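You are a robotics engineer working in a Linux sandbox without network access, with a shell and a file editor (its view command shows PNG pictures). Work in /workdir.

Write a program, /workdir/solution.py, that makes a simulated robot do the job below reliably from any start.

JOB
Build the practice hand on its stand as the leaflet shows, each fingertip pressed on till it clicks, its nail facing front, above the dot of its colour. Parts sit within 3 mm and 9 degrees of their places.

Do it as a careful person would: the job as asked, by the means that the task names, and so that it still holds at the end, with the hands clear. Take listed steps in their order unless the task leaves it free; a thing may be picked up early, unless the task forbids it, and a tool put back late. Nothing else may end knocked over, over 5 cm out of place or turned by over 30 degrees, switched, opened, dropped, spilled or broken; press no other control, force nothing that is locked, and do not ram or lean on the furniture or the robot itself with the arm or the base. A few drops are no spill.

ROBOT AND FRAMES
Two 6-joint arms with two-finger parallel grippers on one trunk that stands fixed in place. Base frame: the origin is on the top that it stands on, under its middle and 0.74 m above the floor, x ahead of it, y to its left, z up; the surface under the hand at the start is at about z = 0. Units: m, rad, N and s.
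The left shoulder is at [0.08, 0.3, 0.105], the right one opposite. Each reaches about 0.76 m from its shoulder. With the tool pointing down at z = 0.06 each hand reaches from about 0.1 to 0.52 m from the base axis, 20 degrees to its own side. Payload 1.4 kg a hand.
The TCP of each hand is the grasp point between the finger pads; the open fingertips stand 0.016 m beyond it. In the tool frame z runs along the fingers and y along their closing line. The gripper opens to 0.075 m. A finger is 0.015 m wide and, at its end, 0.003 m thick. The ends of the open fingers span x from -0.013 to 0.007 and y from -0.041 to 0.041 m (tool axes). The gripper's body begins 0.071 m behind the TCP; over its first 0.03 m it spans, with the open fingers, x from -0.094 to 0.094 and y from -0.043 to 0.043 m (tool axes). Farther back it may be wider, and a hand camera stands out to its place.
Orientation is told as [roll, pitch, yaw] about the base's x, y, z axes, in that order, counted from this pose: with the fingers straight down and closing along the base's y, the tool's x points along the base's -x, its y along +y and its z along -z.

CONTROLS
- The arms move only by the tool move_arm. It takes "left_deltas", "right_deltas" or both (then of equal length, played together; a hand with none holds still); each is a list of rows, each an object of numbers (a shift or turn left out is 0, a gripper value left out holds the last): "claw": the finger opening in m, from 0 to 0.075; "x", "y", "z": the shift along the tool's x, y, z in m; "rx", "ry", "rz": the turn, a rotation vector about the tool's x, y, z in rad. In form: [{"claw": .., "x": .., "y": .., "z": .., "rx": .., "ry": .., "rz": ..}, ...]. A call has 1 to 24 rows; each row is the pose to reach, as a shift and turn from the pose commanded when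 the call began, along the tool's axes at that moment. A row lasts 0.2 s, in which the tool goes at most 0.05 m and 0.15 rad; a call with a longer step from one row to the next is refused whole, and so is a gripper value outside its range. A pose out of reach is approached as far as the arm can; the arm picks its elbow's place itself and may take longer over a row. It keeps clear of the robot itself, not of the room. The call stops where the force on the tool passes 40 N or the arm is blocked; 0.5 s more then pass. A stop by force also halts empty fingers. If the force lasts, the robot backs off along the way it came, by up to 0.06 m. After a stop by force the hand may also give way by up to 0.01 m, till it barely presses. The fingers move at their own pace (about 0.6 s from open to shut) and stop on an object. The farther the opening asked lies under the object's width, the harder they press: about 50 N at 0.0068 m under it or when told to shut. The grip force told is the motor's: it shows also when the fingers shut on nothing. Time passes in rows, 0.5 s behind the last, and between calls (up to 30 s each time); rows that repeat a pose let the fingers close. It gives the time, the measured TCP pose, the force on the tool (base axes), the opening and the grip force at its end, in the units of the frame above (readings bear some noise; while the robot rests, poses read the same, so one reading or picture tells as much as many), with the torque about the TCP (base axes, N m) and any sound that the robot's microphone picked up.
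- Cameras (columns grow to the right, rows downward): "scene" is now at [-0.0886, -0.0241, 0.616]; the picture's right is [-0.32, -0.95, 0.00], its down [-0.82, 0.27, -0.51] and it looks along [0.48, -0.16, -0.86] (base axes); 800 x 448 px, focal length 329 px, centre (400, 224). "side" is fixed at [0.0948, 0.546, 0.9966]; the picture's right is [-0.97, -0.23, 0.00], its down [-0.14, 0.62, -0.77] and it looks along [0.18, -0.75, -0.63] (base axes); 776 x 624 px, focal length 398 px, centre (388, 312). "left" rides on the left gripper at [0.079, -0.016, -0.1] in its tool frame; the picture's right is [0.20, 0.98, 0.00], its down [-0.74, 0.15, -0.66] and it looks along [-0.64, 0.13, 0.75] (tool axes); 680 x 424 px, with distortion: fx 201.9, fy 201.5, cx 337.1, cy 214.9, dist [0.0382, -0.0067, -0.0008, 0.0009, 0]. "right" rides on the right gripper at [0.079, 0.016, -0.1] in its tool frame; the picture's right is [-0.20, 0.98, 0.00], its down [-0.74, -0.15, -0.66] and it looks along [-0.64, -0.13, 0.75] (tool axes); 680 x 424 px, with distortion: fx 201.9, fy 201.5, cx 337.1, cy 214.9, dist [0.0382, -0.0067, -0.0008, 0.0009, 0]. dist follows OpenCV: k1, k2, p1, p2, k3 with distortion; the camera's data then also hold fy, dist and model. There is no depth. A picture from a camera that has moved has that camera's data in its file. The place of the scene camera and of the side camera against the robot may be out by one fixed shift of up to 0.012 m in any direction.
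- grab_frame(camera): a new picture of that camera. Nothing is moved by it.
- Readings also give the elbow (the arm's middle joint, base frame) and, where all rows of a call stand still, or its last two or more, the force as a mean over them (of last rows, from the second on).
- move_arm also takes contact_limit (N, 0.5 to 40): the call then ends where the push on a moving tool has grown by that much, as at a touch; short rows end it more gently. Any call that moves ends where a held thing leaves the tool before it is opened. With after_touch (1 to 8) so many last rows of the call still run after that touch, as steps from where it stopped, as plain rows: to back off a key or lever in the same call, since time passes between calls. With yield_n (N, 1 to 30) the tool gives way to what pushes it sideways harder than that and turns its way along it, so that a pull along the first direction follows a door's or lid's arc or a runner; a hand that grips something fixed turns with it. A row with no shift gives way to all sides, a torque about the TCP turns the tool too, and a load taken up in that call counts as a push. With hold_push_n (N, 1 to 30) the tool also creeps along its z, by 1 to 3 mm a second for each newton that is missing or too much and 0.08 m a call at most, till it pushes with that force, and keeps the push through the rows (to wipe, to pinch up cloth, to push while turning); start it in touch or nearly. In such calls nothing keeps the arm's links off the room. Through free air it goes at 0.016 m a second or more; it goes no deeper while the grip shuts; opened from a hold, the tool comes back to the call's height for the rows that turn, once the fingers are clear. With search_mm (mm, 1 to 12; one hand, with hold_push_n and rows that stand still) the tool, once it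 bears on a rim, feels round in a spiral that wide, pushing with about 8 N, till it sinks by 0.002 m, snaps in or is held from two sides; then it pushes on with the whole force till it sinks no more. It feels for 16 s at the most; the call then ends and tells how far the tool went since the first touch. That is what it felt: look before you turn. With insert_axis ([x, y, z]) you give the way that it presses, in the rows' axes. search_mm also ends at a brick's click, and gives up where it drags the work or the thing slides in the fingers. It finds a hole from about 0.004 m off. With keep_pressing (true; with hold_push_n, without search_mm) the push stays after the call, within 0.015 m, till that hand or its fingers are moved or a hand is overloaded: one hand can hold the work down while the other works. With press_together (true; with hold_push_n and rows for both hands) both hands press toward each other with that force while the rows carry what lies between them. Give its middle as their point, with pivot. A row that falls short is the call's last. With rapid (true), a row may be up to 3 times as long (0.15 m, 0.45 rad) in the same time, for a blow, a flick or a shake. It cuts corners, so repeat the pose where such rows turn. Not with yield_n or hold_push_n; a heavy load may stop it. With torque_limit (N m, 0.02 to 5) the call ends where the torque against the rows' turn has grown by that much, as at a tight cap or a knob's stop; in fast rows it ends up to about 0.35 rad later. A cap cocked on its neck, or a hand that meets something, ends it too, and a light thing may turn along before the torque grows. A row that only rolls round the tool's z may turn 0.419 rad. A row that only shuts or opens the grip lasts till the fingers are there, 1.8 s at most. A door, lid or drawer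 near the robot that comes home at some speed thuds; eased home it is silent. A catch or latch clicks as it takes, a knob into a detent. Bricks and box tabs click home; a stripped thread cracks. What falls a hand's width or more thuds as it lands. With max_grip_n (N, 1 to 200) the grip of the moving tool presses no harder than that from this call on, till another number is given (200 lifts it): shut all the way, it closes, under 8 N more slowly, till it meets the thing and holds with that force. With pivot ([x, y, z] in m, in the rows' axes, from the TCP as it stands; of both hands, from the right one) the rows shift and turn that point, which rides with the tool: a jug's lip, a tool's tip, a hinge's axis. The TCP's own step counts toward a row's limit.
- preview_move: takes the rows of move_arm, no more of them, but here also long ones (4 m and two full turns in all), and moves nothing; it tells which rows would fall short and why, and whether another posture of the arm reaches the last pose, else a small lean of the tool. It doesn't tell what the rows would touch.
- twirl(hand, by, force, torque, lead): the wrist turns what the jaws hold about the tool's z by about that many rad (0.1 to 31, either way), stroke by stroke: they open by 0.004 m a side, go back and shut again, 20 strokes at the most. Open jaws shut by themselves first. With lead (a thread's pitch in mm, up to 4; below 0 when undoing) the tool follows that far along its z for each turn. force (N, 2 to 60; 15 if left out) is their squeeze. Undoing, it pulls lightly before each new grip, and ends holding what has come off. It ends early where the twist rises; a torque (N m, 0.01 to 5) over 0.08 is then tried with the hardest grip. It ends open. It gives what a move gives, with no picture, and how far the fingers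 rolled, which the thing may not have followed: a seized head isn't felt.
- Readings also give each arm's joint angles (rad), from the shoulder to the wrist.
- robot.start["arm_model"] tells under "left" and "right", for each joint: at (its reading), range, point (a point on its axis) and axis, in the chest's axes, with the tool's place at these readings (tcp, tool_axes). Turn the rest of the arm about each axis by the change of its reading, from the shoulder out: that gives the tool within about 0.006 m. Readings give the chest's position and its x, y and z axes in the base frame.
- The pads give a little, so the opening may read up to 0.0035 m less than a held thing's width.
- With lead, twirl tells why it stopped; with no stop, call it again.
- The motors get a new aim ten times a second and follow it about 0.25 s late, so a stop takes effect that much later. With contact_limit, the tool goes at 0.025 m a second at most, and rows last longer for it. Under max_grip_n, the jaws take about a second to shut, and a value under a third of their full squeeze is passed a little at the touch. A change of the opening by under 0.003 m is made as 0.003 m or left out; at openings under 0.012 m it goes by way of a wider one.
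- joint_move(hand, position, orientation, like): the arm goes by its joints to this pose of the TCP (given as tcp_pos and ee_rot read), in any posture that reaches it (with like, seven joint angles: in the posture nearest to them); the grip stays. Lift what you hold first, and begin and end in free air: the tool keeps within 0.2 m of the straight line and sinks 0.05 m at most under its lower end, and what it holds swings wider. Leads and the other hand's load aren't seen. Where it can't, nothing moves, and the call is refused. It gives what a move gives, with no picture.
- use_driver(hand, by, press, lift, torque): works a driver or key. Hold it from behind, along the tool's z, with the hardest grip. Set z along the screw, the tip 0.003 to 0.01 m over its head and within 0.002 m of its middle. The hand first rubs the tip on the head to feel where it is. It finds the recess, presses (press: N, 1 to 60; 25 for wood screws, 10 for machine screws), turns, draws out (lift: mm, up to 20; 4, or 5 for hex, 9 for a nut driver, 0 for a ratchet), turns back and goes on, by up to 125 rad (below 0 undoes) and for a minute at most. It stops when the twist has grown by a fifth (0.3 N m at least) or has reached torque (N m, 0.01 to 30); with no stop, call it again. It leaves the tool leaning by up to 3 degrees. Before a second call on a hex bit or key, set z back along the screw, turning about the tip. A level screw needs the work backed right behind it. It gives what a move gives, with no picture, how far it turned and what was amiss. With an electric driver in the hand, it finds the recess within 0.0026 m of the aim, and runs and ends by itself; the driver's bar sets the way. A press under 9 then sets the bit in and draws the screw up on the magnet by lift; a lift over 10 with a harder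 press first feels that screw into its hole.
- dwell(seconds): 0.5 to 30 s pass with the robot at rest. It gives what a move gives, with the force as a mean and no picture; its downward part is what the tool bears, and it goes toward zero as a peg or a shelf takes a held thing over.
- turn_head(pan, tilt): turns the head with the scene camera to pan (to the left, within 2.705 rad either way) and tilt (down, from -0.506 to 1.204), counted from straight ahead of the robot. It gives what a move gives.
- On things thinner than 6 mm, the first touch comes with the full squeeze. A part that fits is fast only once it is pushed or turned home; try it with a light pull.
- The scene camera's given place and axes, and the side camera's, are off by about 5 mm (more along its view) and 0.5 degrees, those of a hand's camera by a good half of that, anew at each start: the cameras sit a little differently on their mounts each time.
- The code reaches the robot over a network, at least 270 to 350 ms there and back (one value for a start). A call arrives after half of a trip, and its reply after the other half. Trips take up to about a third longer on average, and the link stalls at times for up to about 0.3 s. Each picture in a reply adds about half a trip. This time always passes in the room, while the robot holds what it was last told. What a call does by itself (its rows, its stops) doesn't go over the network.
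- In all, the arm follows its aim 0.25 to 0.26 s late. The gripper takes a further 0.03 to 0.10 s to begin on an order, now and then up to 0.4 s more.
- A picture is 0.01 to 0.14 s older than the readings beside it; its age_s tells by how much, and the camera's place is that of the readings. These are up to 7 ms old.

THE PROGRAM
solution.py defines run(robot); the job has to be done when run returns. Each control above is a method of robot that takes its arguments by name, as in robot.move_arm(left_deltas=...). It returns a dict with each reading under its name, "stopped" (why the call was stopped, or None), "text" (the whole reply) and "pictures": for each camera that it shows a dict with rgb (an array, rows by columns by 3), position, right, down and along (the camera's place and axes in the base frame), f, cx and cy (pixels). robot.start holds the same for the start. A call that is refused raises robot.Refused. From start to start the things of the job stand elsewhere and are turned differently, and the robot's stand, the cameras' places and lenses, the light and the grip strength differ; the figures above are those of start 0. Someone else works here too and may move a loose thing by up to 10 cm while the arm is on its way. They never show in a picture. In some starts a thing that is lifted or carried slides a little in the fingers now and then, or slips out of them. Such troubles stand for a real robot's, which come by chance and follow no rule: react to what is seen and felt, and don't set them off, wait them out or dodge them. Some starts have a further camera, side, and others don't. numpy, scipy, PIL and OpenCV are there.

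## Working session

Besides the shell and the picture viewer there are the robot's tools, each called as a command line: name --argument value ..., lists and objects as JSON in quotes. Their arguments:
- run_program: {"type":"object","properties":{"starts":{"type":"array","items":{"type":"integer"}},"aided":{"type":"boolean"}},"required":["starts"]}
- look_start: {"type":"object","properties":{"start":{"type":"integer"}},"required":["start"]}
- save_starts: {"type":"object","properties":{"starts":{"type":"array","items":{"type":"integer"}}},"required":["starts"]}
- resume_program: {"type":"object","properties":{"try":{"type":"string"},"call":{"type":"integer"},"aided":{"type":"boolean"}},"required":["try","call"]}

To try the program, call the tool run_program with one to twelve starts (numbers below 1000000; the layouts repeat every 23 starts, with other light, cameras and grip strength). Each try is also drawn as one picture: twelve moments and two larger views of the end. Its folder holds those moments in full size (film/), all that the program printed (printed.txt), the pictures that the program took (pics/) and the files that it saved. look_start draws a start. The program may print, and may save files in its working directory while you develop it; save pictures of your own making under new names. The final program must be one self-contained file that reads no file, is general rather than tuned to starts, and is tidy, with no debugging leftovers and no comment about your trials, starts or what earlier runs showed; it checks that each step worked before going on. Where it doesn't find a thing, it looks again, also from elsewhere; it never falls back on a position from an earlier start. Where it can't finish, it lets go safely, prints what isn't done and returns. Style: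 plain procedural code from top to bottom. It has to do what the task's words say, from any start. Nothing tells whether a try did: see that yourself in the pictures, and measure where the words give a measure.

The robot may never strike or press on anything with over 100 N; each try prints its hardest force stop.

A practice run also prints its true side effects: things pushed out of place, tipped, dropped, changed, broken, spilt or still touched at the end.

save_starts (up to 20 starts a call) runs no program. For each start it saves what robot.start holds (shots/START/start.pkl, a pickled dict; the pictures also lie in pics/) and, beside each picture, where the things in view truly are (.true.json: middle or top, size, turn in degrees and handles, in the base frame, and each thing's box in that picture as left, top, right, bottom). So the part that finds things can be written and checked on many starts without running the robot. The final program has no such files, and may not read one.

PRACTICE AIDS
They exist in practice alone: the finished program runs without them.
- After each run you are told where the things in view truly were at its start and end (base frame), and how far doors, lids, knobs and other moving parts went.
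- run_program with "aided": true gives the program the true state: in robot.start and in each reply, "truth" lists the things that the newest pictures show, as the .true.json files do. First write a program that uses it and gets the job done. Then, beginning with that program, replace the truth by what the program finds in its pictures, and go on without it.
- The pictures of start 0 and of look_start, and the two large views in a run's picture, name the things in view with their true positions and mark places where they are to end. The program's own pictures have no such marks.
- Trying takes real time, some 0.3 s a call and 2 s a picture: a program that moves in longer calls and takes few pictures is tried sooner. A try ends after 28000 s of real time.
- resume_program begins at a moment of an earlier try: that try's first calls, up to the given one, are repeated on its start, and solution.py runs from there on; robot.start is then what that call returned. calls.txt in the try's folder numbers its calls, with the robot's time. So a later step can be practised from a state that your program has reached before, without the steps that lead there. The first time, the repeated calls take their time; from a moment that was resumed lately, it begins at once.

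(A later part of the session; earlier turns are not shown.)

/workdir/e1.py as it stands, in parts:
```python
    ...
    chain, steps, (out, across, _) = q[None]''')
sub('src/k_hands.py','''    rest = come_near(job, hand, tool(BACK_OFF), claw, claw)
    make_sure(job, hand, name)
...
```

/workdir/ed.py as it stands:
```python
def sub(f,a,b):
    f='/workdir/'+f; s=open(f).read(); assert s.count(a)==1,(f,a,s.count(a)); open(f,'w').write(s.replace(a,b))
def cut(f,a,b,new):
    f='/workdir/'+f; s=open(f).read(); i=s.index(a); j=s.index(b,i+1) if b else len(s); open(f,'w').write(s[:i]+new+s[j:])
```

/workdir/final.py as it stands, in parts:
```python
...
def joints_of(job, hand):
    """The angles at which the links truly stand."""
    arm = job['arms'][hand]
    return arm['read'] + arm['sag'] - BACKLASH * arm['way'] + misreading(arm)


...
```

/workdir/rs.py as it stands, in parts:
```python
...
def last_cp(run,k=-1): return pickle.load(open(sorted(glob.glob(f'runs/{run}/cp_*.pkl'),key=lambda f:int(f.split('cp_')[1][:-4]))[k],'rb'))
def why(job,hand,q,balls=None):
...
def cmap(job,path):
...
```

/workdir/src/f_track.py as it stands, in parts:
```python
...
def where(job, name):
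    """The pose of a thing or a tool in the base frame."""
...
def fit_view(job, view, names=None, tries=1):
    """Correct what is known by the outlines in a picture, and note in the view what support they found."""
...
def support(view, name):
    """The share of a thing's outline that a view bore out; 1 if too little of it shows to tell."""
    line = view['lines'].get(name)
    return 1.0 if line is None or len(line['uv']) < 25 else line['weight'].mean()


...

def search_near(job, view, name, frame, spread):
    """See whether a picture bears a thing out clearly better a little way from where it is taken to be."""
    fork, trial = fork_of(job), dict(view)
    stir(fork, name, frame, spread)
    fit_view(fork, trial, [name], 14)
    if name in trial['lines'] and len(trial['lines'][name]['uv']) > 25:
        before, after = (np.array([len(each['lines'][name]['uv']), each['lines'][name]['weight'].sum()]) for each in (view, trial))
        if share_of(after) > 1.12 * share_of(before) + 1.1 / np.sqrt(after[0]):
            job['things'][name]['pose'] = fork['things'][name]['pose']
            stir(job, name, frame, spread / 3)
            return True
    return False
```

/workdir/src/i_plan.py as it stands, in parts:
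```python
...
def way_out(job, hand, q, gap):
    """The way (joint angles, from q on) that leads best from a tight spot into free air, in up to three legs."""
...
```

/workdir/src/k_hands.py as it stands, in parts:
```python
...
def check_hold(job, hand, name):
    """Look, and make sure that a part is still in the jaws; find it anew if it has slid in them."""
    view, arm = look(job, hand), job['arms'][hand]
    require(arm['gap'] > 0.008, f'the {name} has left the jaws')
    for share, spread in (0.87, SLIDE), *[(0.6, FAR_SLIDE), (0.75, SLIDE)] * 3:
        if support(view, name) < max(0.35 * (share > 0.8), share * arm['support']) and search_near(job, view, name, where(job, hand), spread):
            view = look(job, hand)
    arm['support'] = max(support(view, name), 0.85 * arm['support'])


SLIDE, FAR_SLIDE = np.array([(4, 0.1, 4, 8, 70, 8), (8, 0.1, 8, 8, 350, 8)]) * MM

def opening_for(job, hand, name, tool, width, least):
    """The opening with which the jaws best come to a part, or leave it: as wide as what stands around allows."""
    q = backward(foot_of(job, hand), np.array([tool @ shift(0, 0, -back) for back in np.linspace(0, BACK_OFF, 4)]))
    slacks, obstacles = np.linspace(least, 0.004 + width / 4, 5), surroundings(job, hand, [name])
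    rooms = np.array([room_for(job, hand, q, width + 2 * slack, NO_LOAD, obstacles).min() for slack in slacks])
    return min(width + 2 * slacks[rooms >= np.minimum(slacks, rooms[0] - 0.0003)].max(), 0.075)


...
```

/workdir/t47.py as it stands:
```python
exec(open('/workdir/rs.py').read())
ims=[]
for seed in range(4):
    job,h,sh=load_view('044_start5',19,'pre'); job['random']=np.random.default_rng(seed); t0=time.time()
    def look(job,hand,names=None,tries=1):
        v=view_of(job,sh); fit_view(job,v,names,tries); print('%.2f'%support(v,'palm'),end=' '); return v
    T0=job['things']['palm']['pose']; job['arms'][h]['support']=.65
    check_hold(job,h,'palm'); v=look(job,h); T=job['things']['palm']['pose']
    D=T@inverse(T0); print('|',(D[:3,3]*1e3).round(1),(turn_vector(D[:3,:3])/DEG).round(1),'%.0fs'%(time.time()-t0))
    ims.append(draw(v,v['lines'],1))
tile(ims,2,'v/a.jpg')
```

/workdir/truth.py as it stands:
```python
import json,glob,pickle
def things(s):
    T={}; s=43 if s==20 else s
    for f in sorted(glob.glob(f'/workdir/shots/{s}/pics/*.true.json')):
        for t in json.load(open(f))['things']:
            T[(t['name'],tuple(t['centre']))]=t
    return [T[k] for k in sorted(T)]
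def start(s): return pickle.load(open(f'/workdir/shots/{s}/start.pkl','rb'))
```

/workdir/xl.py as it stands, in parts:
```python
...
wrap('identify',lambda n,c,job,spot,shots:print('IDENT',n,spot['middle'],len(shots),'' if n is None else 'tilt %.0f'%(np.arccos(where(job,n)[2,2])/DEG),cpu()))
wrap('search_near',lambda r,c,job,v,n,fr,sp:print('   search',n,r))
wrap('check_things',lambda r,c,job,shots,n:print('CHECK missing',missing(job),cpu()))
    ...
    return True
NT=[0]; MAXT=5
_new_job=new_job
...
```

View /workdir/v/a.jpg

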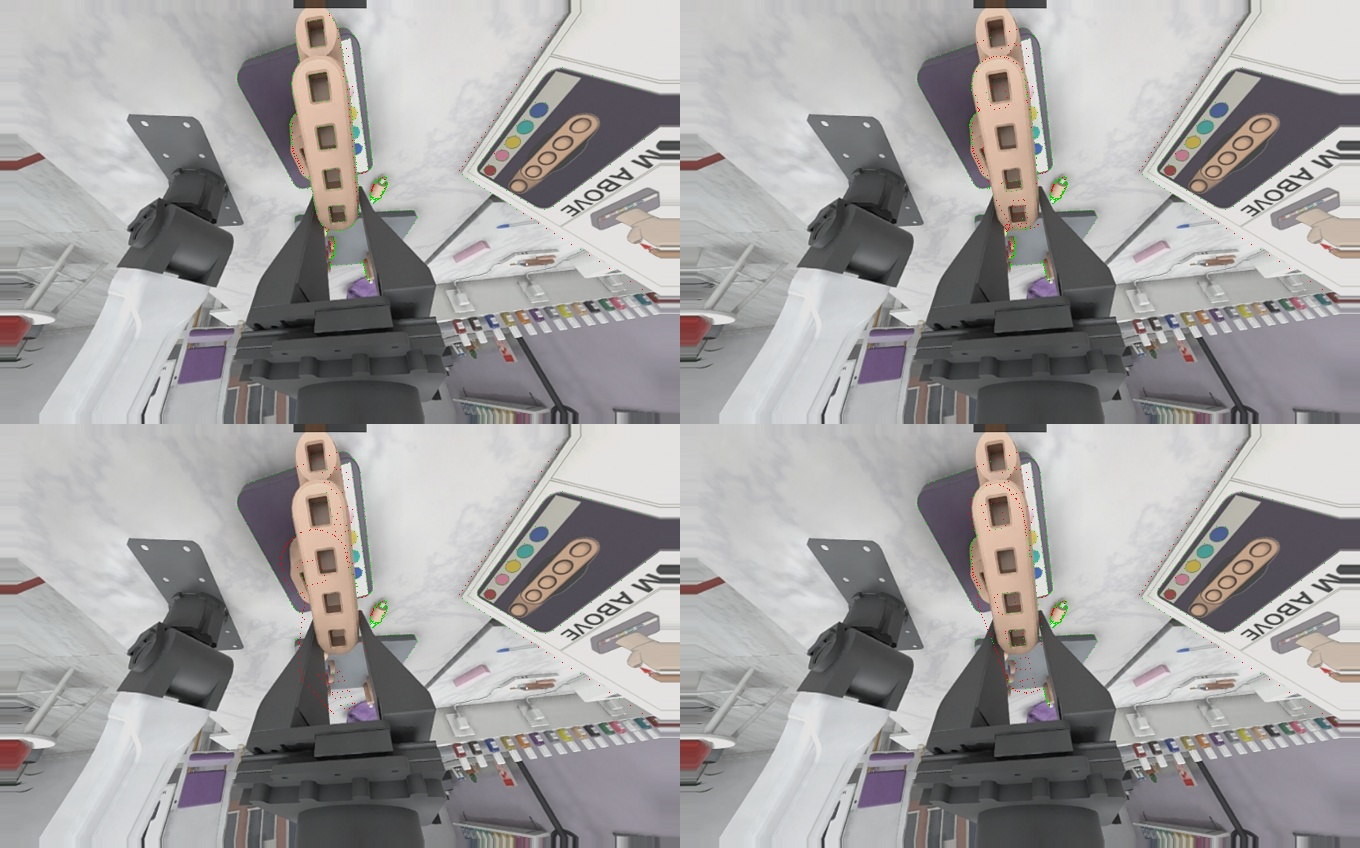

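```bash
cd /workdir; export OMP_NUM_THREADS=1 OPENBLAS_NUM_THREADS=1; cat > e3.py <<'E'
from ed import *
cut('src/k_hands.py','''    for share, spread in (0.87, SLIDE)''','def opening_for(','''    near = np.array([4, 0.1, 4, 8, 70, 8]) * MM
    far = np.maximum(near, [0.3 * SHAPES[name]['radius'], 0, 0.3 * SHAPES[name]['radius'], 0, 0.35, 0])
    for least, spread, tries in (max(0.35, 0.87 * arm['support']), near, 14), *[(0.7 * arm['support'], far, 40)] * 3:
        if support(view, name) < least and search_near(job, view, name, where(job, hand), spread, tries):
            view = look(job, hand)
    arm['support'] = max(support(view, name), 0.85 * arm['support'])


''')
sub('src/f_track.py','def search_near(job, view, name, frame, spread):','def search_near(job, view, name, frame, spread, tries=14):')
sub('src/f_track.py','fit_view(fork, trial, [name], 14)','fit_view(fork, trial, [name], tries)')
sub('xl.py',"lambda r,c,job,v,n,fr,sp:","lambda r,c,job,v,n,fr,sp,tries=0:")
E
python3 e3.py; sed -i 's/range(4)/range(8)/' t47.py; python3 t47.py
```

```text
0.09 0.45 0.76 0.76 | [28.1  0.7 41.3] [  1.6 -29.3   4.1] 5s
0.09 0.74 0.75 | [28.1  0.6 41.2] [  1.6 -29.4   4. ] 3s
0.09 0.46 0.49 | [25.7  0.5 43.1] [  0.1 -31.4   2.5] 3s
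0.09 0.72 0.74 | [28.1  0.6 41.2] [  1.4 -29.3   3.9] 3s
0.09 0.30 0.30 | [58.3  0.4  2.6] [-1.6 12.1  0.3] 7s
0.09 0.47 0.47 | [24.3  0.3 43.4] [  0.5 -33.1   2. ] 3s
0.09 0.67 0.73 | [28.1  0.5 41.3] [  1.4 -29.3   3.8] 3s
0.09 0.64 0.72 | [28.1  0.5 41.3] [  1.4 -29.3   3.8] 3s
```

```bash
cd /workdir; export OMP_NUM_THREADS=1 OPENBLAS_NUM_THREADS=1; cat > e3.py <<'E'
from ed import *
cut('src/k_hands.py','''    for least, spread, tries in (max(0.35''','''    arm['support'] = max(support''','''    searches = (max(0.35, 0.87 * arm['support']), near, 14), (0.7 * arm['support'], far, 50), (0.55 * arm['support'], far, 100)
    for _ in range(5):
        if not any(support(view, name) < least and search_near(job, view, name, where(job, hand), *search) for least, *search in searches):
            break
        view = look(job, hand)
''')
E
python3 e3.py; python3 t47.py
```

```text
0.09 0.45 0.76 0.78 | [28.1  0.7 41.3] [  1.6 -29.3   4.1] 4s
0.09 0.74 0.75 | [28.1  0.6 41.2] [  1.6 -29.4   4. ] 3s
0.09 0.63 0.71 | [28.1  0.6 41.3] [  1.2 -29.3   3.7] 3s
0.09 0.72 0.74 | [28.1  0.6 41.2] [  1.4 -29.3   3.9] 3s
0.09 0.30 0.30 | [58.3  0.4  2.6] [-1.6 12.1  0.3] 9s
0.09 0.47 0.76 0.77 | [28.1  0.7 41.3] [  1.6 -29.4   4.1] 4s
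0.09 0.67 0.73 | [28.1  0.5 41.3] [  1.4 -29.3   3.8] 3s
0.09 0.64 0.72 | [28.1  0.5 41.3] [  1.4 -29.3   3.8] 3s
```

```bash
cd /workdir; cat solution.py; sed -i 's/^NT=\[0\]; MAXT=5/NT=[0]; MAXT=8/' xl.py
```

```text
exec(open('/workdir/xl.py').read())
run=logged(run)
```

run_program --starts '[12,22,28,30,41,66,36,37]' --aided true

```text
start 12: the program ran to its end; ended at 1523 s after 682 calls; force stops 0; side effects: none; picture: runs/045_start12/film.png
truly, at the start (base frame, m): hand stand middle [0.408, -0.252, 0.012], turned 24.0 degrees; practice little finger middle [0.12, -0.127, 0.033], turned 135.0 degrees; wrist piece middle [0.618, -0.407, 0.033], turned 165.0 degrees; palm piece middle [0.591, -0.508, 0.055], turned 165.0 degrees; practice finger middle [0.175, -0.182, 0.041], turned 135.0 degrees; practice long finger middle [0.093, -0.1, 0.047], turned 135.0 degrees; practice finger middle [0.065, -0.072, 0.041], turned 135.0 degrees; practice thumb middle [0.04, -0.169, 0.027], turned -23.0 degrees; blue fingertip middle [0.219, -0.084, 0.034], turned 135.0 degrees; teal fingertip middle [0.136, -0.001, 0.034], turned 135.0 degrees; yellow fingertip middle [0.246, -0.111, 0.034], turned 135.0 degrees; pink fingertip middle [0.164, -0.029, 0.034], turned 135.0 degrees; red fingertip middle [0.191, -0.056, 0.034], turned 135.0 degrees; practice hand leaflet middle [0.299, -0.567, 0.133], turned 138.0 degrees; palm holder middle [0.604, -0.46, 0.01], turned 165.0 degrees; finger holder middle [0.156, -0.092, 0.012], turned 135.0 degrees
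truly, at the end (base frame, m): hand stand middle [0.408, -0.252, 0.012], turned 24.0 degrees; practice little finger middle [0.373, -0.258, 0.163], turned 23.0 degrees; wrist piece middle [0.404, -0.245, 0.037], turned -156.0 degrees; palm piece middle [0.415, -0.24, 0.097], turned 23.0 degrees; practice finger middle [0.393, -0.249, 0.171], turned -157.0 degrees; practice long finger middle [0.413, -0.24, 0.177], turned 23.0 degrees; practice finger middle [0.434, -0.232, 0.171], turned 23.0 degrees; practice thumb middle [0.46, -0.221, 0.129], turned -157.0 degrees; blue fingertip middle [0.373, -0.258, 0.201], turned 25.0 degrees; teal fingertip middle [0.393, -0.249, 0.217], turned 23.0 degrees; yellow fingertip middle [0.413, -0.24, 0.229], turned 22.0 degrees; pink fingertip middle [0.434, -0.232, 0.217], turned 25.0 degrees; red fingertip middle [0.46, -0.221, 0.164], turned 24.0 degrees; practice hand leaflet middle [0.299, -0.567, 0.133], turned 138.0 degrees

start 22: the program ran to its end; ended at 2207 s after 784 calls; force stops 0; side effects: none; picture: runs/045_start22/film.png
truly, at the start (base frame, m): hand stand middle [0.361, -0.261, 0.012], turned -155.0 degrees; practice little finger middle [0.114, -0.117, 0.033], turned 135.0 degrees; wrist piece middle [0.576, -0.434, 0.033], turned 122.0 degrees; palm piece middle [0.487, -0.489, 0.055], turned 122.0 degrees; practice finger middle [0.169, -0.171, 0.041], turned 135.0 degrees; practice long finger middle [0.086, -0.089, 0.047], turned 135.0 degrees; practice finger middle [0.058, -0.062, 0.041], turned 135.0 degrees; practice thumb middle [0.269, -0.134, 0.027], turned -48.0 degrees; blue fingertip middle [0.212, -0.073, 0.034], turned 135.0 degrees; teal fingertip middle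 [0.142, 0.013, 0.024], turned 29.0 degrees; yellow fingertip middle [0.24, -0.1, 0.034], turned 135.0 degrees; pink fingertip middle [0.157, -0.018, 0.034], turned 135.0 degrees; red fingertip middle [0.184, -0.045, 0.034], turned 135.0 degrees; palm holder middle [0.529, -0.463, 0.01], turned 122.0 degrees; practice hand leaflet middle [0.238, -0.556, 0.133], turned 139.0 degrees; finger holder middle [0.149, -0.081, 0.012], turned 135.0 degrees
truly, at the end (base frame, m): hand stand middle [0.361, -0.261, 0.012], turned -155.0 degrees; practice little finger middle [0.394, -0.254, 0.163], turned 25.0 degrees; wrist piece middle [0.365, -0.268, 0.037], turned -155.0 degrees; palm piece middle [0.353, -0.273, 0.097], turned -155.0 degrees; practice finger middle [0.375, -0.263, 0.171], turned 25.0 degrees; practice long finger middle [0.354, -0.272, 0.177], turned 25.0 degrees; practice finger middle [0.335, -0.282, 0.171], turned 25.0 degrees; practice thumb middle [0.309, -0.293, 0.129], turned -155.0 degrees; blue fingertip middle [0.395, -0.254, 0.201], turned -153.0 degrees; teal fingertip middle [0.141, 0.013, 0.024], turned 29.0 degrees; yellow fingertip middle [0.355, -0.272, 0.229], turned -154.0 degrees; pink fingertip middle [0.335, -0.282, 0.217], turned -153.0 degrees; red fingertip middle [0.309, -0.293, 0.165], turned -155.0 degrees; palm holder middle [0.529, -0.463, 0.01], turned 122.0 degrees; practice hand leaflet middle [0.238, -0.556, 0.133], turned 139.0 degrees; finger holder middle [0.149, -0.081, 0.012], turned 135.0 degrees

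start 28: the program ran to its end; ended at 1465 s after 681 calls; force stops 0; side effects: none; picture: runs/045_start28/film.png
truly, at the start (base frame, m): hand stand middle [0.223, -0.202, 0.012], turned 109.0 degrees; practice little finger middle [0.355, -0.475, 0.033], turned -90.0 degrees; wrist piece middle [0.184, 0.135, 0.033], turned -103.0 degrees; palm piece middle [0.286, 0.11, 0.055], turned -103.0 degrees; practice finger middle [0.355, -0.397, 0.041], turned -90.0 degrees; practice long finger middle [0.355, -0.514, 0.047], turned -90.0 degrees; practice finger middle [0.355, -0.553, 0.041], turned -90.0 degrees; practice thumb middle [0.323, -0.308, 0.01], turned 175.0 degrees; blue fingertip middle [0.255, -0.436, 0.034], turned -90.0 degrees; teal fingertip middle [0.255, -0.553, 0.034], turned -90.0 degrees; yellow fingertip middle [0.239, -0.399, 0.024], turned 154.0 degrees; pink fingertip middle [0.236, -0.524, 0.024], turned -2.0 degrees; red fingertip middle [0.255, -0.475, 0.034], turned -90.0 degrees; finger holder middle [0.305, -0.475, 0.012], turned -90.0 degrees; palm holder middle [0.238, 0.122, 0.01], turned -103.0 degrees; purple t-shirt middle [0.449, -0.806, 0.046], its own corners (two of the hem, then the upper outer ends) [[0.547, -0.849, 0.002], [0.515, -0.83, 0.002], [0.545, -0.767, 0.031], [0.544, -0.78, 0.004]], the middle of its top edge [0.39, -0.785, 0.079], 12% lying open
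truly, at the end (base frame, m): hand stand middle [0.223, -0.202, 0.012], turned 109.0 degrees; practice little finger middle [0.225, -0.237, 0.163], turned -72.0 degrees; wrist piece middle [0.215, -0.205, 0.037], turned -71.0 degrees; palm piece middle [0.211, -0.194, 0.097], turned 108.0 degrees; practice finger middle [0.219, -0.217, 0.171], turned -72.0 degrees; practice long finger middle [0.212, -0.196, 0.177], turned -72.0 degrees; practice finger middle [0.205, -0.175, 0.171], turned -72.0 degrees; practice thumb middle [0.196, -0.148, 0.129], turned 108.0 degrees; blue fingertip middle [0.226, -0.237, 0.2], turned 106.0 degrees; teal fingertip middle [0.219, -0.217, 0.216], turned 108.0 degrees; yellow fingertip middle [0.212, -0.195, 0.229], turned 106.0 degrees; pink fingertip middle [0.205, -0.174, 0.217], turned 106.0 degrees; red fingertip middle [0.196, -0.148, 0.165], turned 109.0 degrees; finger holder middle [0.305, -0.475, 0.012], turned -90.0 degrees; purple t-shirt middle [0.449, -0.806, 0.046], its own corners (two of the hem, then the upper outer ends) [[0.547, -0.849, 0.002], [0.515, -0.83, 0.002], [0.545, -0.767, 0.031], [0.544, -0.78, 0.004]], the middle of its top edge [0.39, -0.785, 0.079], 12% lying open
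truly, parts that move: nail drill bit turns from 0 (shut) to 360 (open) degrees: -0 at the start, -0 to -0 on the way, -0 at the end

start 30: the program ran to its end; ended at 1116 s after 550 calls; force stops 0; side effects: none; picture: runs/045_start30/film.png
truly, at the start (base frame, m): hand stand middle [0.398, -0.273, 0.012], turned -27.0 degrees; practice little finger middle [0.109, -0.119, 0.033], turned 135.0 degrees; wrist piece middle [0.615, -0.41, 0.033], turned 141.0 degrees; palm piece middle [0.549, -0.491, 0.055], turned 141.0 degrees; practice finger middle [0.164, -0.174, 0.041], turned 135.0 degrees; practice long finger middle [0.081, -0.091, 0.047], turned 135.0 degrees; practice finger middle [0.054, -0.063, 0.041], turned 135.0 degrees; practice thumb middle [0.25, 0.007, 0.027], turned 149.0 degrees; blue fingertip middle [0.207, -0.076, 0.034], turned 135.0 degrees; teal fingertip middle [0.125, 0.007, 0.034], turned 135.0 degrees; yellow fingertip middle [0.235, -0.104, 0.034], turned 135.0 degrees; pink fingertip middle [0.153, -0.02, 0.034], turned 135.0 degrees; red fingertip middle [0.18, -0.048, 0.034], turned 135.0 degrees; palm holder middle [0.581, -0.453, 0.01], turned 141.0 degrees; practice hand leaflet middle [0.267, -0.554, 0.133], turned 144.0 degrees; finger holder middle [0.144, -0.084, 0.012], turned 135.0 degrees
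truly, at the end (base frame, m): hand stand middle [0.398, -0.273, 0.012], turned -27.0 degrees; practice little finger middle [0.371, -0.25, 0.163], turned -28.0 degrees; wrist piece middle [0.401, -0.266, 0.037], turned 152.0 degrees; palm piece middle [0.412, -0.271, 0.097], turned -28.0 degrees; practice finger middle [0.391, -0.26, 0.171], turned -28.0 degrees; practice long finger middle [0.41, -0.27, 0.177], turned -27.0 degrees; practice finger middle [0.43, -0.28, 0.171], turned -28.0 degrees; practice thumb middle [0.454, -0.294, 0.129], turned 152.0 degrees; blue fingertip middle [0.372, -0.25, 0.201], turned -26.0 degrees; teal fingertip middle [0.391, -0.26, 0.216], turned -26.0 degrees; yellow fingertip middle [0.41, -0.27, 0.228], turned -29.0 degrees; pink fingertip middle [0.43, -0.281, 0.217], turned -29.0 degrees; red fingertip middle [0.454, -0.294, 0.165], turned -27.0 degrees; practice hand leaflet middle [0.267, -0.554, 0.133], turned 144.0 degrees

start 41: the program ran to its end; ended at 1424 s after 657 calls; force stops 0; side effects: none; picture: runs/045_start41/film.png
truly, at the start (base frame, m): hand stand middle [0.435, -0.219, 0.012], turned 3.0 degrees; practice little finger middle [0.12, -0.127, 0.033], turned 135.0 degrees; wrist piece middle [0.644, -0.414, 0.033], turned 125.0 degrees; palm piece middle [0.558, -0.474, 0.055], turned 125.0 degrees; practice finger middle [0.175, -0.182, 0.041], turned 135.0 degrees; practice long finger middle [0.093, -0.1, 0.047], turned 135.0 degrees; practice finger middle [0.065, -0.072, 0.041], turned 135.0 degrees; practice thumb middle [0.321, -0.069, 0.027], turned 62.0 degrees; blue fingertip middle [0.219, -0.084, 0.034], turned 135.0 degrees; teal fingertip middle [0.136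, -0.001, 0.034], turned 135.0 degrees; yellow fingertip middle [0.246, -0.111, 0.034], turned 135.0 degrees; pink fingertip middle [0.164, -0.029, 0.034], turned 135.0 degrees; red fingertip middle [0.194, -0.043, 0.026], turned -81.0 degrees; practice hand leaflet middle [0.319, -0.517, 0.133], turned 135.0 degrees; palm holder middle [0.6, -0.445, 0.01], turned 125.0 degrees; finger holder middle [0.156, -0.092, 0.012], turned 135.0 degrees
truly, at the end (base frame, m): hand stand middle [0.435, -0.219, 0.012], turned 3.0 degrees; practice little finger middle [0.401, -0.213, 0.163], turned 3.0 degrees; wrist piece middle [0.434, -0.211, 0.037], turned -177.0 degrees; palm piece middle [0.446, -0.21, 0.097], turned 3.0 degrees; practice finger middle [0.422, -0.211, 0.171], turned 3.0 degrees; practice long finger middle [0.444, -0.21, 0.177], turned 3.0 degrees; practice finger middle [0.466, -0.209, 0.171], turned 3.0 degrees; practice thumb middle [0.494, -0.208, 0.129], turned 3.0 degrees; blue fingertip middle [0.401, -0.213, 0.201], turned 4.0 degrees; teal fingertip middle [0.422, -0.212, 0.217], turned 3.0 degrees; yellow fingertip middle [0.444, -0.21, 0.229], turned 2.0 degrees; pink fingertip middle [0.466, -0.21, 0.216], turned 1.0 degrees; red fingertip middle [0.494, -0.208, 0.165], turned 0.0 degrees; practice hand leaflet middle [0.319, -0.517, 0.133], turned 135.0 degrees

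start 66: the program ran to its end; ended at 1701 s after 534 calls; force stops 0; side effects: none; picture: runs/045_start66/film.png
truly, at the start (base frame, m): hand stand middle [0.397, -0.264, 0.012], turned 108.0 degrees; practice little finger middle [0.12, -0.127, 0.033], turned 135.0 degrees; wrist piece middle [0.603, -0.423, 0.033], turned 139.0 degrees; palm piece middle [0.469, -0.594, 0.039], turned -41.0 degrees; practice finger middle [0.175, -0.182, 0.041], turned 135.0 degrees; practice long finger middle [0.093, -0.1, 0.047], turned 135.0 degrees; practice finger middle [0.065, -0.072, 0.041], turned 135.0 degrees; practice thumb middle [0.112, 0.046, 0.027], turned -118.0 degrees; blue fingertip middle [0.219, -0.084, 0.034], turned 135.0 degrees; teal fingertip middle [0.136, -0.001, 0.034], turned 135.0 degrees; yellow fingertip middle [0.246, -0.111, 0.034], turned 135.0 degrees; pink fingertip middle [0.164, -0.029, 0.034], turned 135.0 degrees; red fingertip middle [0.191, -0.056, 0.034], turned 135.0 degrees; palm holder middle [0.567, -0.465, 0.01], turned 139.0 degrees; practice hand leaflet middle [0.242, -0.549, 0.133], turned 141.0 degrees; finger holder middle [0.156, -0.092, 0.012], turned 135.0 degrees
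truly, at the end (base frame, m): hand stand middle [0.397, -0.264, 0.012], turned 108.0 degrees; practice little finger middle [0.12, -0.127, 0.033], turned 135.0 degrees; wrist piece middle [0.389, -0.266, 0.037], turned 107.0 degrees; palm piece middle [0.404, -0.541, 0.035], turned -103.0 degrees; practice finger middle [0.175, -0.182, 0.041], turned 135.0 degrees; practice long finger middle [0.093, -0.1, 0.047], turned 135.0 degrees; practice finger middle [0.065, -0.072, 0.041], turned 135.0 degrees; practice thumb middle [0.112, 0.046, 0.027], turned -118.0 degrees; blue fingertip middle [0.219, -0.084, 0.034], turned 135.0 degrees; teal fingertip middle [0.136, -0.001, 0.034], turned 135.0 degrees; yellow fingertip middle [0.246, -0.111, 0.034], turned 135.0 degrees; pink fingertip middle [0.164, -0.029, 0.034], turned 135.0 degrees; red fingertip middle [0.191, -0.056, 0.034], turned 135.0 degrees; practice hand leaflet middle [0.237, -0.553, 0.133], turned 139.0 degrees; palm holder middle [0.567, -0.465, 0.01], turned 139.0 degrees

start 36: the program ran to its end; ended at 453 s after 179 calls; force stops 0; side effects: none; picture: runs/045_start36/film.png
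truly, at the start (base frame, m): hand stand middle [0.246, -0.188, 0.012], turned 2.0 degrees; practice little finger middle [0.367, -0.47, 0.033], turned -85.0 degrees; wrist piece middle [0.24, 0.125, 0.033], turned -88.0 degrees; palm piece middle [0.345, 0.127, 0.055], turned -88.0 degrees; practice finger middle [0.36, -0.392, 0.041], turned -85.0 degrees; practice long finger middle [0.37, -0.509, 0.047], turned -85.0 degrees; practice thumb middle [0.137, -0.565, 0.01], turned -84.0 degrees; blue fingertip middle [0.264, -0.44, 0.034], turned -85.0 degrees; teal fingertip middle [0.273, -0.556, 0.034], turned -85.0 degrees; yellow fingertip middle [0.274, -0.407, 0.024], turned -21.0 degrees; pink fingertip middle [0.27, -0.517, 0.034], turned -85.0 degrees; red fingertip middle [0.267, -0.478, 0.034], turned -85.0 degrees; palm holder middle [0.295, 0.126, 0.01], turned -88.0 degrees; finger holder middle [0.317, -0.474, 0.012], turned -85.0 degrees; purple t-shirt middle [0.449, -0.806, 0.046], its own corners (two of the hem, then the upper outer ends) [[0.547, -0.849, 0.002], [0.515, -0.83, 0.002], [0.545, -0.767, 0.031], [0.544, -0.78, 0.004]], the middle of its top edge [0.39, -0.785, 0.079], 12% lying open; practice hand leaflet middle [0.559, -0.061, 0.133], turned -83.0 degrees
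truly, at the end (base frame, m): hand stand middle [0.246, -0.188, 0.012], turned 2.0 degrees; practice little finger middle [0.367, -0.47, 0.033], turned -85.0 degrees; wrist piece middle [0.246, -0.179, 0.037], turned -179.0 degrees; palm piece middle [0.259, -0.179, 0.097], turned 1.0 degrees; practice finger middle [0.36, -0.392, 0.041], turned -85.0 degrees; practice long finger middle [0.37, -0.509, 0.047], turned -85.0 degrees; practice thumb middle [0.137, -0.565, 0.01], turned -84.0 degrees; blue fingertip middle [0.264, -0.44, 0.034], turned -85.0 degrees; yellow fingertip middle [0.324, -0.414, 0.024], turned -141.0 degrees; pink fingertip middle [0.27, -0.517, 0.034], turned -85.0 degrees; red fingertip middle [0.267, -0.478, 0.034], turned -85.0 degrees; finger holder middle [0.317, -0.474, 0.012], turned -85.0 degrees; palm holder middle [0.294, 0.127, 0.01], turned -88.0 degrees; practice hand leaflet middle [0.559, -0.061, 0.133], turned -83.0 degrees
truly, parts that move: nail drill bit turns from 0 (shut) to 360 (open) degrees: -0 at the start, -0 to -0 on the way, -0 at the end

start 37: the program ran to its end; ended at 1881 s after 846 calls; force stops 0; side effects: none; picture: runs/045_start37/film.png
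truly, at the start (base frame, m): hand stand middle [0.344, -0.221, 0.012], turned -107.0 degrees; practice little finger middle [0.115, -0.126, 0.033], turned 137.0 degrees; wrist piece middle [0.539, -0.296, 0.029], turned 163.0 degrees; palm piece middle [0.484, -0.458, 0.051], turned -69.0 degrees; practice finger middle [0.172, -0.179, 0.041], turned 137.0 degrees; practice long finger middle [0.087, -0.099, 0.047], turned 137.0 degrees; practice finger middle [0.059, -0.072, 0.041], turned 137.0 degrees; practice thumb middle [0.161, -0.25, 0.027], turned -92.0 degrees; blue fingertip middle [0.213, -0.079, 0.034], turned 137.0 degrees; teal fingertip middle [0.134, 0.011, 0.024], turned 61.0 degrees; yellow fingertip middle [0.241, -0.106, 0.034], turned 137.0 degrees; pink fingertip middle [0.156, -0.026, 0.034], turned 137.0 degrees; red fingertip middle [0.184, -0.052, 0.034], turned 137.0 degrees; palm holder middle [0.594, -0.507, 0.01], turned 125.0 degrees; practice hand leaflet middle [0.276, -0.59, 0.133], turned 133.0 degrees; finger holder middle [0.15, -0.089, 0.012], turned 137.0 degrees
truly, at the end (base frame, m): hand stand middle [0.344, -0.221, 0.012], turned -107.0 degrees; practice little finger middle [0.361, -0.191, 0.163], turned 72.0 degrees; wrist piece middle [0.352, -0.223, 0.037], turned -108.0 degrees; palm piece middle [0.347, -0.235, 0.097], turned -108.0 degrees; practice finger middle [0.354, -0.212, 0.171], turned 72.0 degrees; practice long finger middle [0.348, -0.233, 0.177], turned 72.0 degrees; practice finger middle [0.341, -0.254, 0.171], turned 73.0 degrees; practice thumb middle [0.333, -0.281, 0.129], turned 72.0 degrees; blue fingertip middle [0.361, -0.191, 0.2], turned -106.0 degrees; teal fingertip middle [0.354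, -0.212, 0.217], turned -107.0 degrees; yellow fingertip middle [0.347, -0.233, 0.228], turned -106.0 degrees; pink fingertip middle [0.341, -0.254, 0.216], turned -105.0 degrees; red fingertip middle [0.333, -0.281, 0.164], turned -106.0 degrees; practice hand leaflet middle [0.276, -0.59, 0.133], turned 133.0 degrees
```

```bash
cd /workdir; python3 lg.py 045 | cut -c1-900 | sed 's/work:[0-9]*>build:[0-9]*>//; s/move_part:[0-9]*>//g'
```

```text
## 045_start12 miss[thumb]; ID thumb 4/0; wrist R t40 p180 0.7; palm R t45 p180 Nup > R t10 p-0 9.6; palm R t10 p-0 1.3; thumb L t35 p-15 fsock > R t25 p180 5.6 
   ! call 162 move_arm None ["left hand out of reach, approached as far as the arm can: row 4 (row 4: the arm would meet the robot's body; short by 0.006 m and 0.0 rad)"]
   TROUBLE RuntimeError('the move was stopped (it fell short)') grasp:52>follow:90>send:60 cpu 41 call 162
   miss[thumb]; miss[thumb]; ID thumb 4/0; thumb L t30 p-30 fsock > R t25 p180 5.7; thumb R t25 p180 1.1; little R t30 p-0 0.8 L2; ring R t20 p180 0.9 L2; index R t25 p-0 0.7; long R t30 p-0 0.9; red R t20 p-0 2.2 e5.3/5.6 snap 21.5N(3,-0); blue R t25 p-0 1.9 e4.8/5.0 snap 12.5N(-3,0); teal R t30 p-0 2.2 L2 e5.8/6.0 snap 21.5N(-1,0); pink R t30 p-0 2.3 e5.1/5.4 snap 15.5N(-0,0); yellow R t30 p-0 2.7 e5.0/5.1 snap 14N(-1,1); miss[]; BUILT
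   END cpu 128 call 682
## 045_start22 miss[thumb, teal tip]; ID thumb 4/0; ID teal tip 4/91; wrist R t40 p180 0.7; palm R t30 p180 0.6; thumb R t10 p-0 1.1; little R t30 p-0 0.8; ring R t25 p-0 0.9; index R t30 p-0 0.7; long R t30 p-0 0.9; red R t10 p180 2.6 e3.1/5.1 snap 12.5N(1,0); blue R t20 p180 2.1 e4.9/5.0 snap 17N(0,-0); teal NONE; pink R t-0 p-0 Nup > R t25 p180 5.0; teal NONE; pink R t25 p180 2.1 e5.3/5.4 snap 21.5N(0,1); teal NONE; yellow R t25 p180 2.6 e5.2/5.2 snap 15.5N(2,0); teal NONE 
   TROUBLE RuntimeError('the teal tip cannot be found or reached') work:107>build:87 cpu 997 call 473
   miss[]; miss[]; teal NONE 
   TROUBLE RuntimeError('the teal tip cannot be found or reached') work:107>build:87 cpu 1185 call 512
   miss[]; miss[]; teal NONE 
   TROUBLE RuntimeError('the teal tip cannot be found or reached') work:107>build:87 cpu 1369 call 551
   miss[]; miss[]; teal NONE 
   TROUBLE RuntimeError('the teal tip cannot be found or reached') work:107>build:87 cpu 1527 call 590
   miss[]; miss[]; teal NONE 
   TROUBLE RuntimeError('the teal tip cannot be found or reached') work:107>build:87 cpu 1715 call 628
   miss[]; miss[]; teal NONE 
   TROUBLE RuntimeError('the teal tip cannot be found or reached') work:107>build:87 cpu 1914 call 667
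   miss[]; miss[]; teal NONE 
   TROUBLE RuntimeError('the teal tip cannot be found or reached') work:107>build:87 cpu 1932 call 706
   miss[]; miss[]; teal NONE 
   TROUBLE RuntimeError('the teal tip cannot be found or reached') work:107>build:87 cpu 2093 call 745
   miss[]; miss[]; teal NONE 
   TROUBLE RuntimeError('the teal tip cannot be found or reached') work:107>build:87 cpu 2111 call 784
   END cpu 2111 call 784
## 045_start28 miss[thumb, pink tip, yellow tip]; ID thumb 4/89; ID yellow tip 4/91; ID None 4; ID pink tip 4/91; wrist R t15 p180 0.5; palm R t15 p180 2.5; thumb R t55 p45 Nlie > L t55 p45 8.7; thumb L t50 p30 3.3; little R t30 p90 0.9; ring R t30 p90 1.5; index R t35 p90 0.8; long R t35 p90 2.1; red R t15 p-0 1.8 e4.7/5.5 snap 17N(2,1); blue R t5 p-0 Nup > R t25 p-90 6.2; blue R t25 p-90 3.2 e5.6/5.5 snap 12.5N(-0,1); teal R t15 p-0 Nup > L t55 p180 6.4; teal L t55 p180 3.3 L2 e5.8/5.7 snap 20N(2,-1); pink R t70 p-90 Nlie > R t50 p-90 10.0; pink R t50 p-90 4.1 e5.3/5.9 snap 17N(0,1); yellow R t55 p-90 4.8 L3 e5.3/5.7 snap 12.5N(0,-0); miss[]; BUILT
   END cpu 118 call 681
## 045_start30 miss[thumb]; ID thumb 4/0; wrist R t45 p180 0.8; palm R t35 p180 Nup > R t15 p-0 8.6; palm R t15 p-0 0.8 L2; thumb R t20 p-0 1.1; little R t30 p-0 0.8 L2; ring R t25 p-0 0.8; index R t25 p-0 0.7; long R t35 p-0 0.9; red R t20 p-0 1.8 e4.8/5.2 snap 20N(3,0); blue R t25 p-0 1.9 e4.5/5.2 snap 17N(-4,-1); teal R t30 p-0 2.2 e5.4/5.5 snap 20N(-2,-1); pink R t30 p-0 2.2 e5.3/5.4 snap 15.5N(-0,-1); yellow R t35 p-0 2.6 e5.1/5.3 snap 20N(-1,-1); miss[]; BUILT
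   END cpu 80 call 550
## 045_start36 miss[thumb, yellow tip]; ID None 4; ID None 4; ID thumb 4/89; wrist R t20 p180 0.5 L4; palm L t60 p-0 4.6; thumb R t55 p15 Nup > R t20 p-0 8.9 
   TROUBLE RuntimeError('there is no free way') grasp:49>come_near:106>travel:89>park:85>go_to:97 cpu 54 call 179
   TROUBLE RuntimeError('there is no free way') work:105>clear_hands:96>park:85>go_to:97 cpu 59 call 179
   TROUBLE RuntimeError('there is no free way') work:105>clear_hands:96>park:85>go_to:97 cpu 63 call 179
   TROUBLE RuntimeError('there is no free way') work:105>clear_hands:96>park:85>go_to:97 cpu 67 call 179
   TROUBLE RuntimeError('there is no free way') work:105>clear_hands:96>park:85>go_to:97 cpu 71 call 179
   TROUBLE RuntimeError('there is no free way') work:105>clear_hands:96>park:85>go_to:97 cpu 76 call 179
   TROUBLE RuntimeError('there is no free way') work:105>clear_hands:96>park:85>go_to:97 cpu 80 call 179
   TROUBLE RuntimeError('there is no free way') work:105>clear_hands:96>park:85>go_to:97 cpu 84 call 179
   TROUBLE RuntimeError('there is no free way') work:105>clear_hands:96>park:85>go_to:97 cpu 88 call 179
   END cpu 88 call 179
## 045_start37 miss[wrist, palm, thumb, teal tip]; ID teal tip 4/91; ID palm 4/0; ID wrist 4/0; ID thumb 4/0; wrist R t20 p-0 0.5 
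   TROUBLE RuntimeError('the wrist is not where it was') grasp:49>come_near:108><lambda>:49>make_sure:18 cpu 46 call 100
   miss[wrist]; miss[wrist]; ID wrist 4/0; wrist R t35 p180 0.6; palm R t25 p-0 Nup > R t5 p180 8.1; palm R t5 p180 1.0; thumb R t-5 p15 3.0; little R t30 p-0 0.9; ring R t25 p-0 1.2; index R t30 p-90 0.7; long R t30 p-0 1.4 W3; red R t-20 p-0 3.2 e4.1/5.6 snap 15.5N(2,1); blue R t-25 p-0 5.1 S! S! 
   TROUBLE RuntimeError('there is no room for the gripper as it now holds the blue tip') bring:201>insert:187>carry_over:103>come_near:108>check:99 cpu 94 call 485
   miss[blue tip]; miss[]; blue R t30 p180 2.8 e5.8/5.6 snap 21.5N(1,-1); teal L t80 p-105 Nlie > L t40 p-90 Nup > R t30 p90 14.3; teal L t40 p-90 Nup > R t30 p90 6.8; teal R t30 p90 2.6 e5.5/5.7 snap 17N(1,-2); pink R t5 p-0 Nup > R t25 p90 5.7; pink R t25 p90 2.7 e5.7/5.7 snap 18.5N(2,-1); yellow R t5 p-0 Nup > R t35 p90 5.7; yellow R t30 p90 2.7 e5.9/6.1 snap 21.5N(1,-1); miss[]; BUILT
   END cpu 156 call 846
## 045_start41 miss[thumb, red tip]; ID thumb 4/0; ID red tip 4/88; wrist R t55 p180 1.2; palm R t50 p180 Nup > R t5 p-0 9.0; palm R t5 p-0 1.3 L2; thumb R t25 p180 0.9; little R t30 p-0 0.8 L2; ring R t20 p-0 0.7; index R t30 p-0 0.7; long R t30 p-0 0.9; red L t100 p-90 stud > R t25 p-0 9.6; red R t25 p-0 2.3 e7.2/7.2 snap 17N(1,-1); blue R t20 p-0 1.6 e4.9/5.0 snap 17N(-5,-0); teal R t25 p-0 1.9 e5.8/5.9 snap 14N(-2,0); pink R t30 p-0 2.1 e5.9/5.9 snap 24.5N(-1,0); yellow R t30 p-0 2.2 e4.3/4.2 32N(2,-0)
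   TROUBLE RuntimeError('the yellow tip does not click') press:89>press:213 cpu 93 call 574
   miss[]; miss[]; yellow R t45 p-0 4.0 e3.3/3.3 snap 17N(-2,-0); miss[]; BUILT
   END cpu 105 call 657
## 045_start66 miss[palm, thumb]; ID thumb 4/0; ID palm 4/49; wrist R t40 p180 0.8; palm R t-50 p100 Nup > R t15 p-0 19.0 
   ! call 115 move_arm stopped in row 19 (right hand): the held thing left the tool; the commanded pose is now the measured one ['heard: thud', 'stopped in row 19 (right hand): the held thing left the to
   TROUBLE RuntimeError('the move was stopped (stopped in row 19 (right hand): the held thing left the tool; the commanded pose is now the measured one)') bring:201>set_down:145>carry_over:103>come_near:106>travel:90>go
   miss[palm]; miss[palm]; ID palm 4/80; palm NONE 
   TROUBLE RuntimeError('the palm cannot be found or reached') work:107>build:87 cpu 56 call 169
   miss[palm]; miss[palm]; ID palm 4/80; palm NONE 
   TROUBLE RuntimeError('the palm cannot be found or reached') work:107>build:87 cpu 71 call 220
   miss[palm]; miss[palm]; ID palm 4/80; palm NONE 
   TROUBLE RuntimeError('the palm cannot be found or reached') work:107>build:87 cpu 86 call 270
   miss[palm]; miss[palm]; ID palm 4/80; palm NONE 
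   TROUBLE RuntimeError('the palm cannot be found or reached') work:107>build:87 cpu 103 call 325
   miss[palm]; miss[palm]; ID palm 4/80; palm NONE 
   TROUBLE RuntimeError('the palm cannot be found or reached') work:107>build:87 cpu 119 call 376
   miss[palm]; miss[palm]; ID palm 4/80; palm NONE 
   TROUBLE RuntimeError('the palm cannot be found or reached') work:107>build:87 cpu 136 call 431
   miss[palm]; miss[palm]; ID palm 4/80; palm NONE 
   TROUBLE RuntimeError('the palm cannot be found or reached') work:107>build:87 cpu 152 call 484
   miss[palm]; miss[palm]; ID palm 4/80; palm NONE 
   TROUBLE RuntimeError('the palm cannot be found or reached') work:107>build:87 cpu 169 call 534
   END cpu 169 call 534
```

```bash
cd /workdir; export OMP_NUM_THREADS=1 OPENBLAS_NUM_THREADS=1; tail -32 runs/045_start36/log.txt | head -24 | sed 's/leae.*pal /pal /' | cut -c1-150; cat > t48.py <<'E'
exec(open('/workdir/rs.py').read())
job,more=last_cp('045_start36'); h='left'; q=joints_of(job,h)
print(why(job,h,q)); ch=way_out(job,h,q,job['arms'][h]['gap']); print(len(ch),why(job,h,ch[-1])); print(why(job,h,PARKED[h])); print(why(job,'right',joints_of(job,'right')))
print([ (o['middle'].round(2),round(o['radius'],2)) for o in job['room']], job['arms'][h]['refused'])
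cmap(job,'v/a.png')
E
python3 t48.py
```

```text
RESULT wrist SEAT True -0.2 -0.1 -0.1 -0.6 1.4 -34.1 cpu 41 call 137
PLAN palm L t60 p-0 SEAT 4.6 cpu 42 call 137
  look 17 <lambda>? pal 70 
  look 18 grasp? pal 75 
    trim 1 -0.2 -0.7 -1.7 -0.6 0.7 -1.3
  look 19 grasp pal 83 
    trim 3 -0.8 0.2 0.2 5.8 -4.3 3.2
  look 20 grasp pal 56 | -0.2 0.2 0.1 -6.4 1.9 -7.2 ERR 0.5 0.1 0.0 tilt 0/0 yaw -1
   grasped F 1 1 0 gap 31.3 of 31.5
  look 21 lift? pal 51 | 0.2 0.2 0.1 -0.8 -5.8 6.3 ERR 0.4 -0.4 0.5 tilt 2/2 yaw -0
  look 22 check? pal 37 rinf 66 | -0.1 0.0 -0.0 -0.9 -0.5 2.7 ERR 0.7 -0.3 -0.3 tilt 1/1 yaw 1
  look 23 check? pal 40 rinf 66 | -0.1 0.0 -0.1 -0.4 2.9 1.7 ERR 0.6 -0.3 -0.5 tilt 1/1 yaw 1
   search palm False
  look 24 land pal 41 rinf 68 lite 71 | 0.2 0.0 0.1 1.3 -6.2 -1.2 ERR 0.8 -0.4 -0.3 tilt 0/0 yaw 1
    trim 4 -1.7 -0.8 -2.0 -3.9 1.9 20.9
  look 25 land pal 46 rinf 67 lite 60 | 0.1 -0.0 0.1 0.4 -3.1 -0.8 ERR -0.3 -0.1 0.1 tilt 2/2 yaw 1
    trim 2 -0.5 0.1 -0.8 4.8 -9.9 10.6
   land 0.0 0.0 : 0.3 1.3 -12.7 25.7 -10.8 11.2 F 1 2 -2 gap 31.3
   push 2.3 2N : 1.8 0.2 -0.3 7.7 -15.8 15.4 F -2 -11 5 gap 31.3
  look 26 let_go? pal 83 rinf 75 lite 63 
RESULT palm SEAT True -0.1 -0.1 0.1 -3.4 18.8 -4.9 cpu 44 call 178
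PLAN thumb R t55 p15 Nup > R t20 p-0 SEAT 8.9 cpu 50 call 178
TROUBLE RuntimeError('there is no free way') work:107>build:83>move_part:82>move_part:61>grasp:49>come_near:106>travel:89>park:85>go_to:97 cpu 54 call
TROUBLE RuntimeError('there is no free way') work:105>clear_hands:96>park:85>go_to:97 cpu 59 call 179
(np.float64(6.6), array([-1.46,  0.88,  0.8 ,  1.29, -1.05, -1.37]), {'robot': 6.6, 'palm/grip': 11.4})
2 (np.float64(9.0), array([-1.45,  0.88,  0.77,  1.31, -1.05, -1.36]), {'robot': 9.0, 'palm/grip': 11.5})
(np.float64(30.0), array([1.2, 0.1, 0.8, 1.3, 0. , 0. ]), {'robot': 123.2})
(np.float64(30.0), array([-1.2 ,  0.1 ,  0.79,  1.3 , -0.  , -0.  ]), {'robot': 126.3})
[(array([ 0.28, -0.4 ,  0.04]), np.float64(0.05)), (array([ 0.67, -0.44,  0.03]), np.float64(0.04))] []
```

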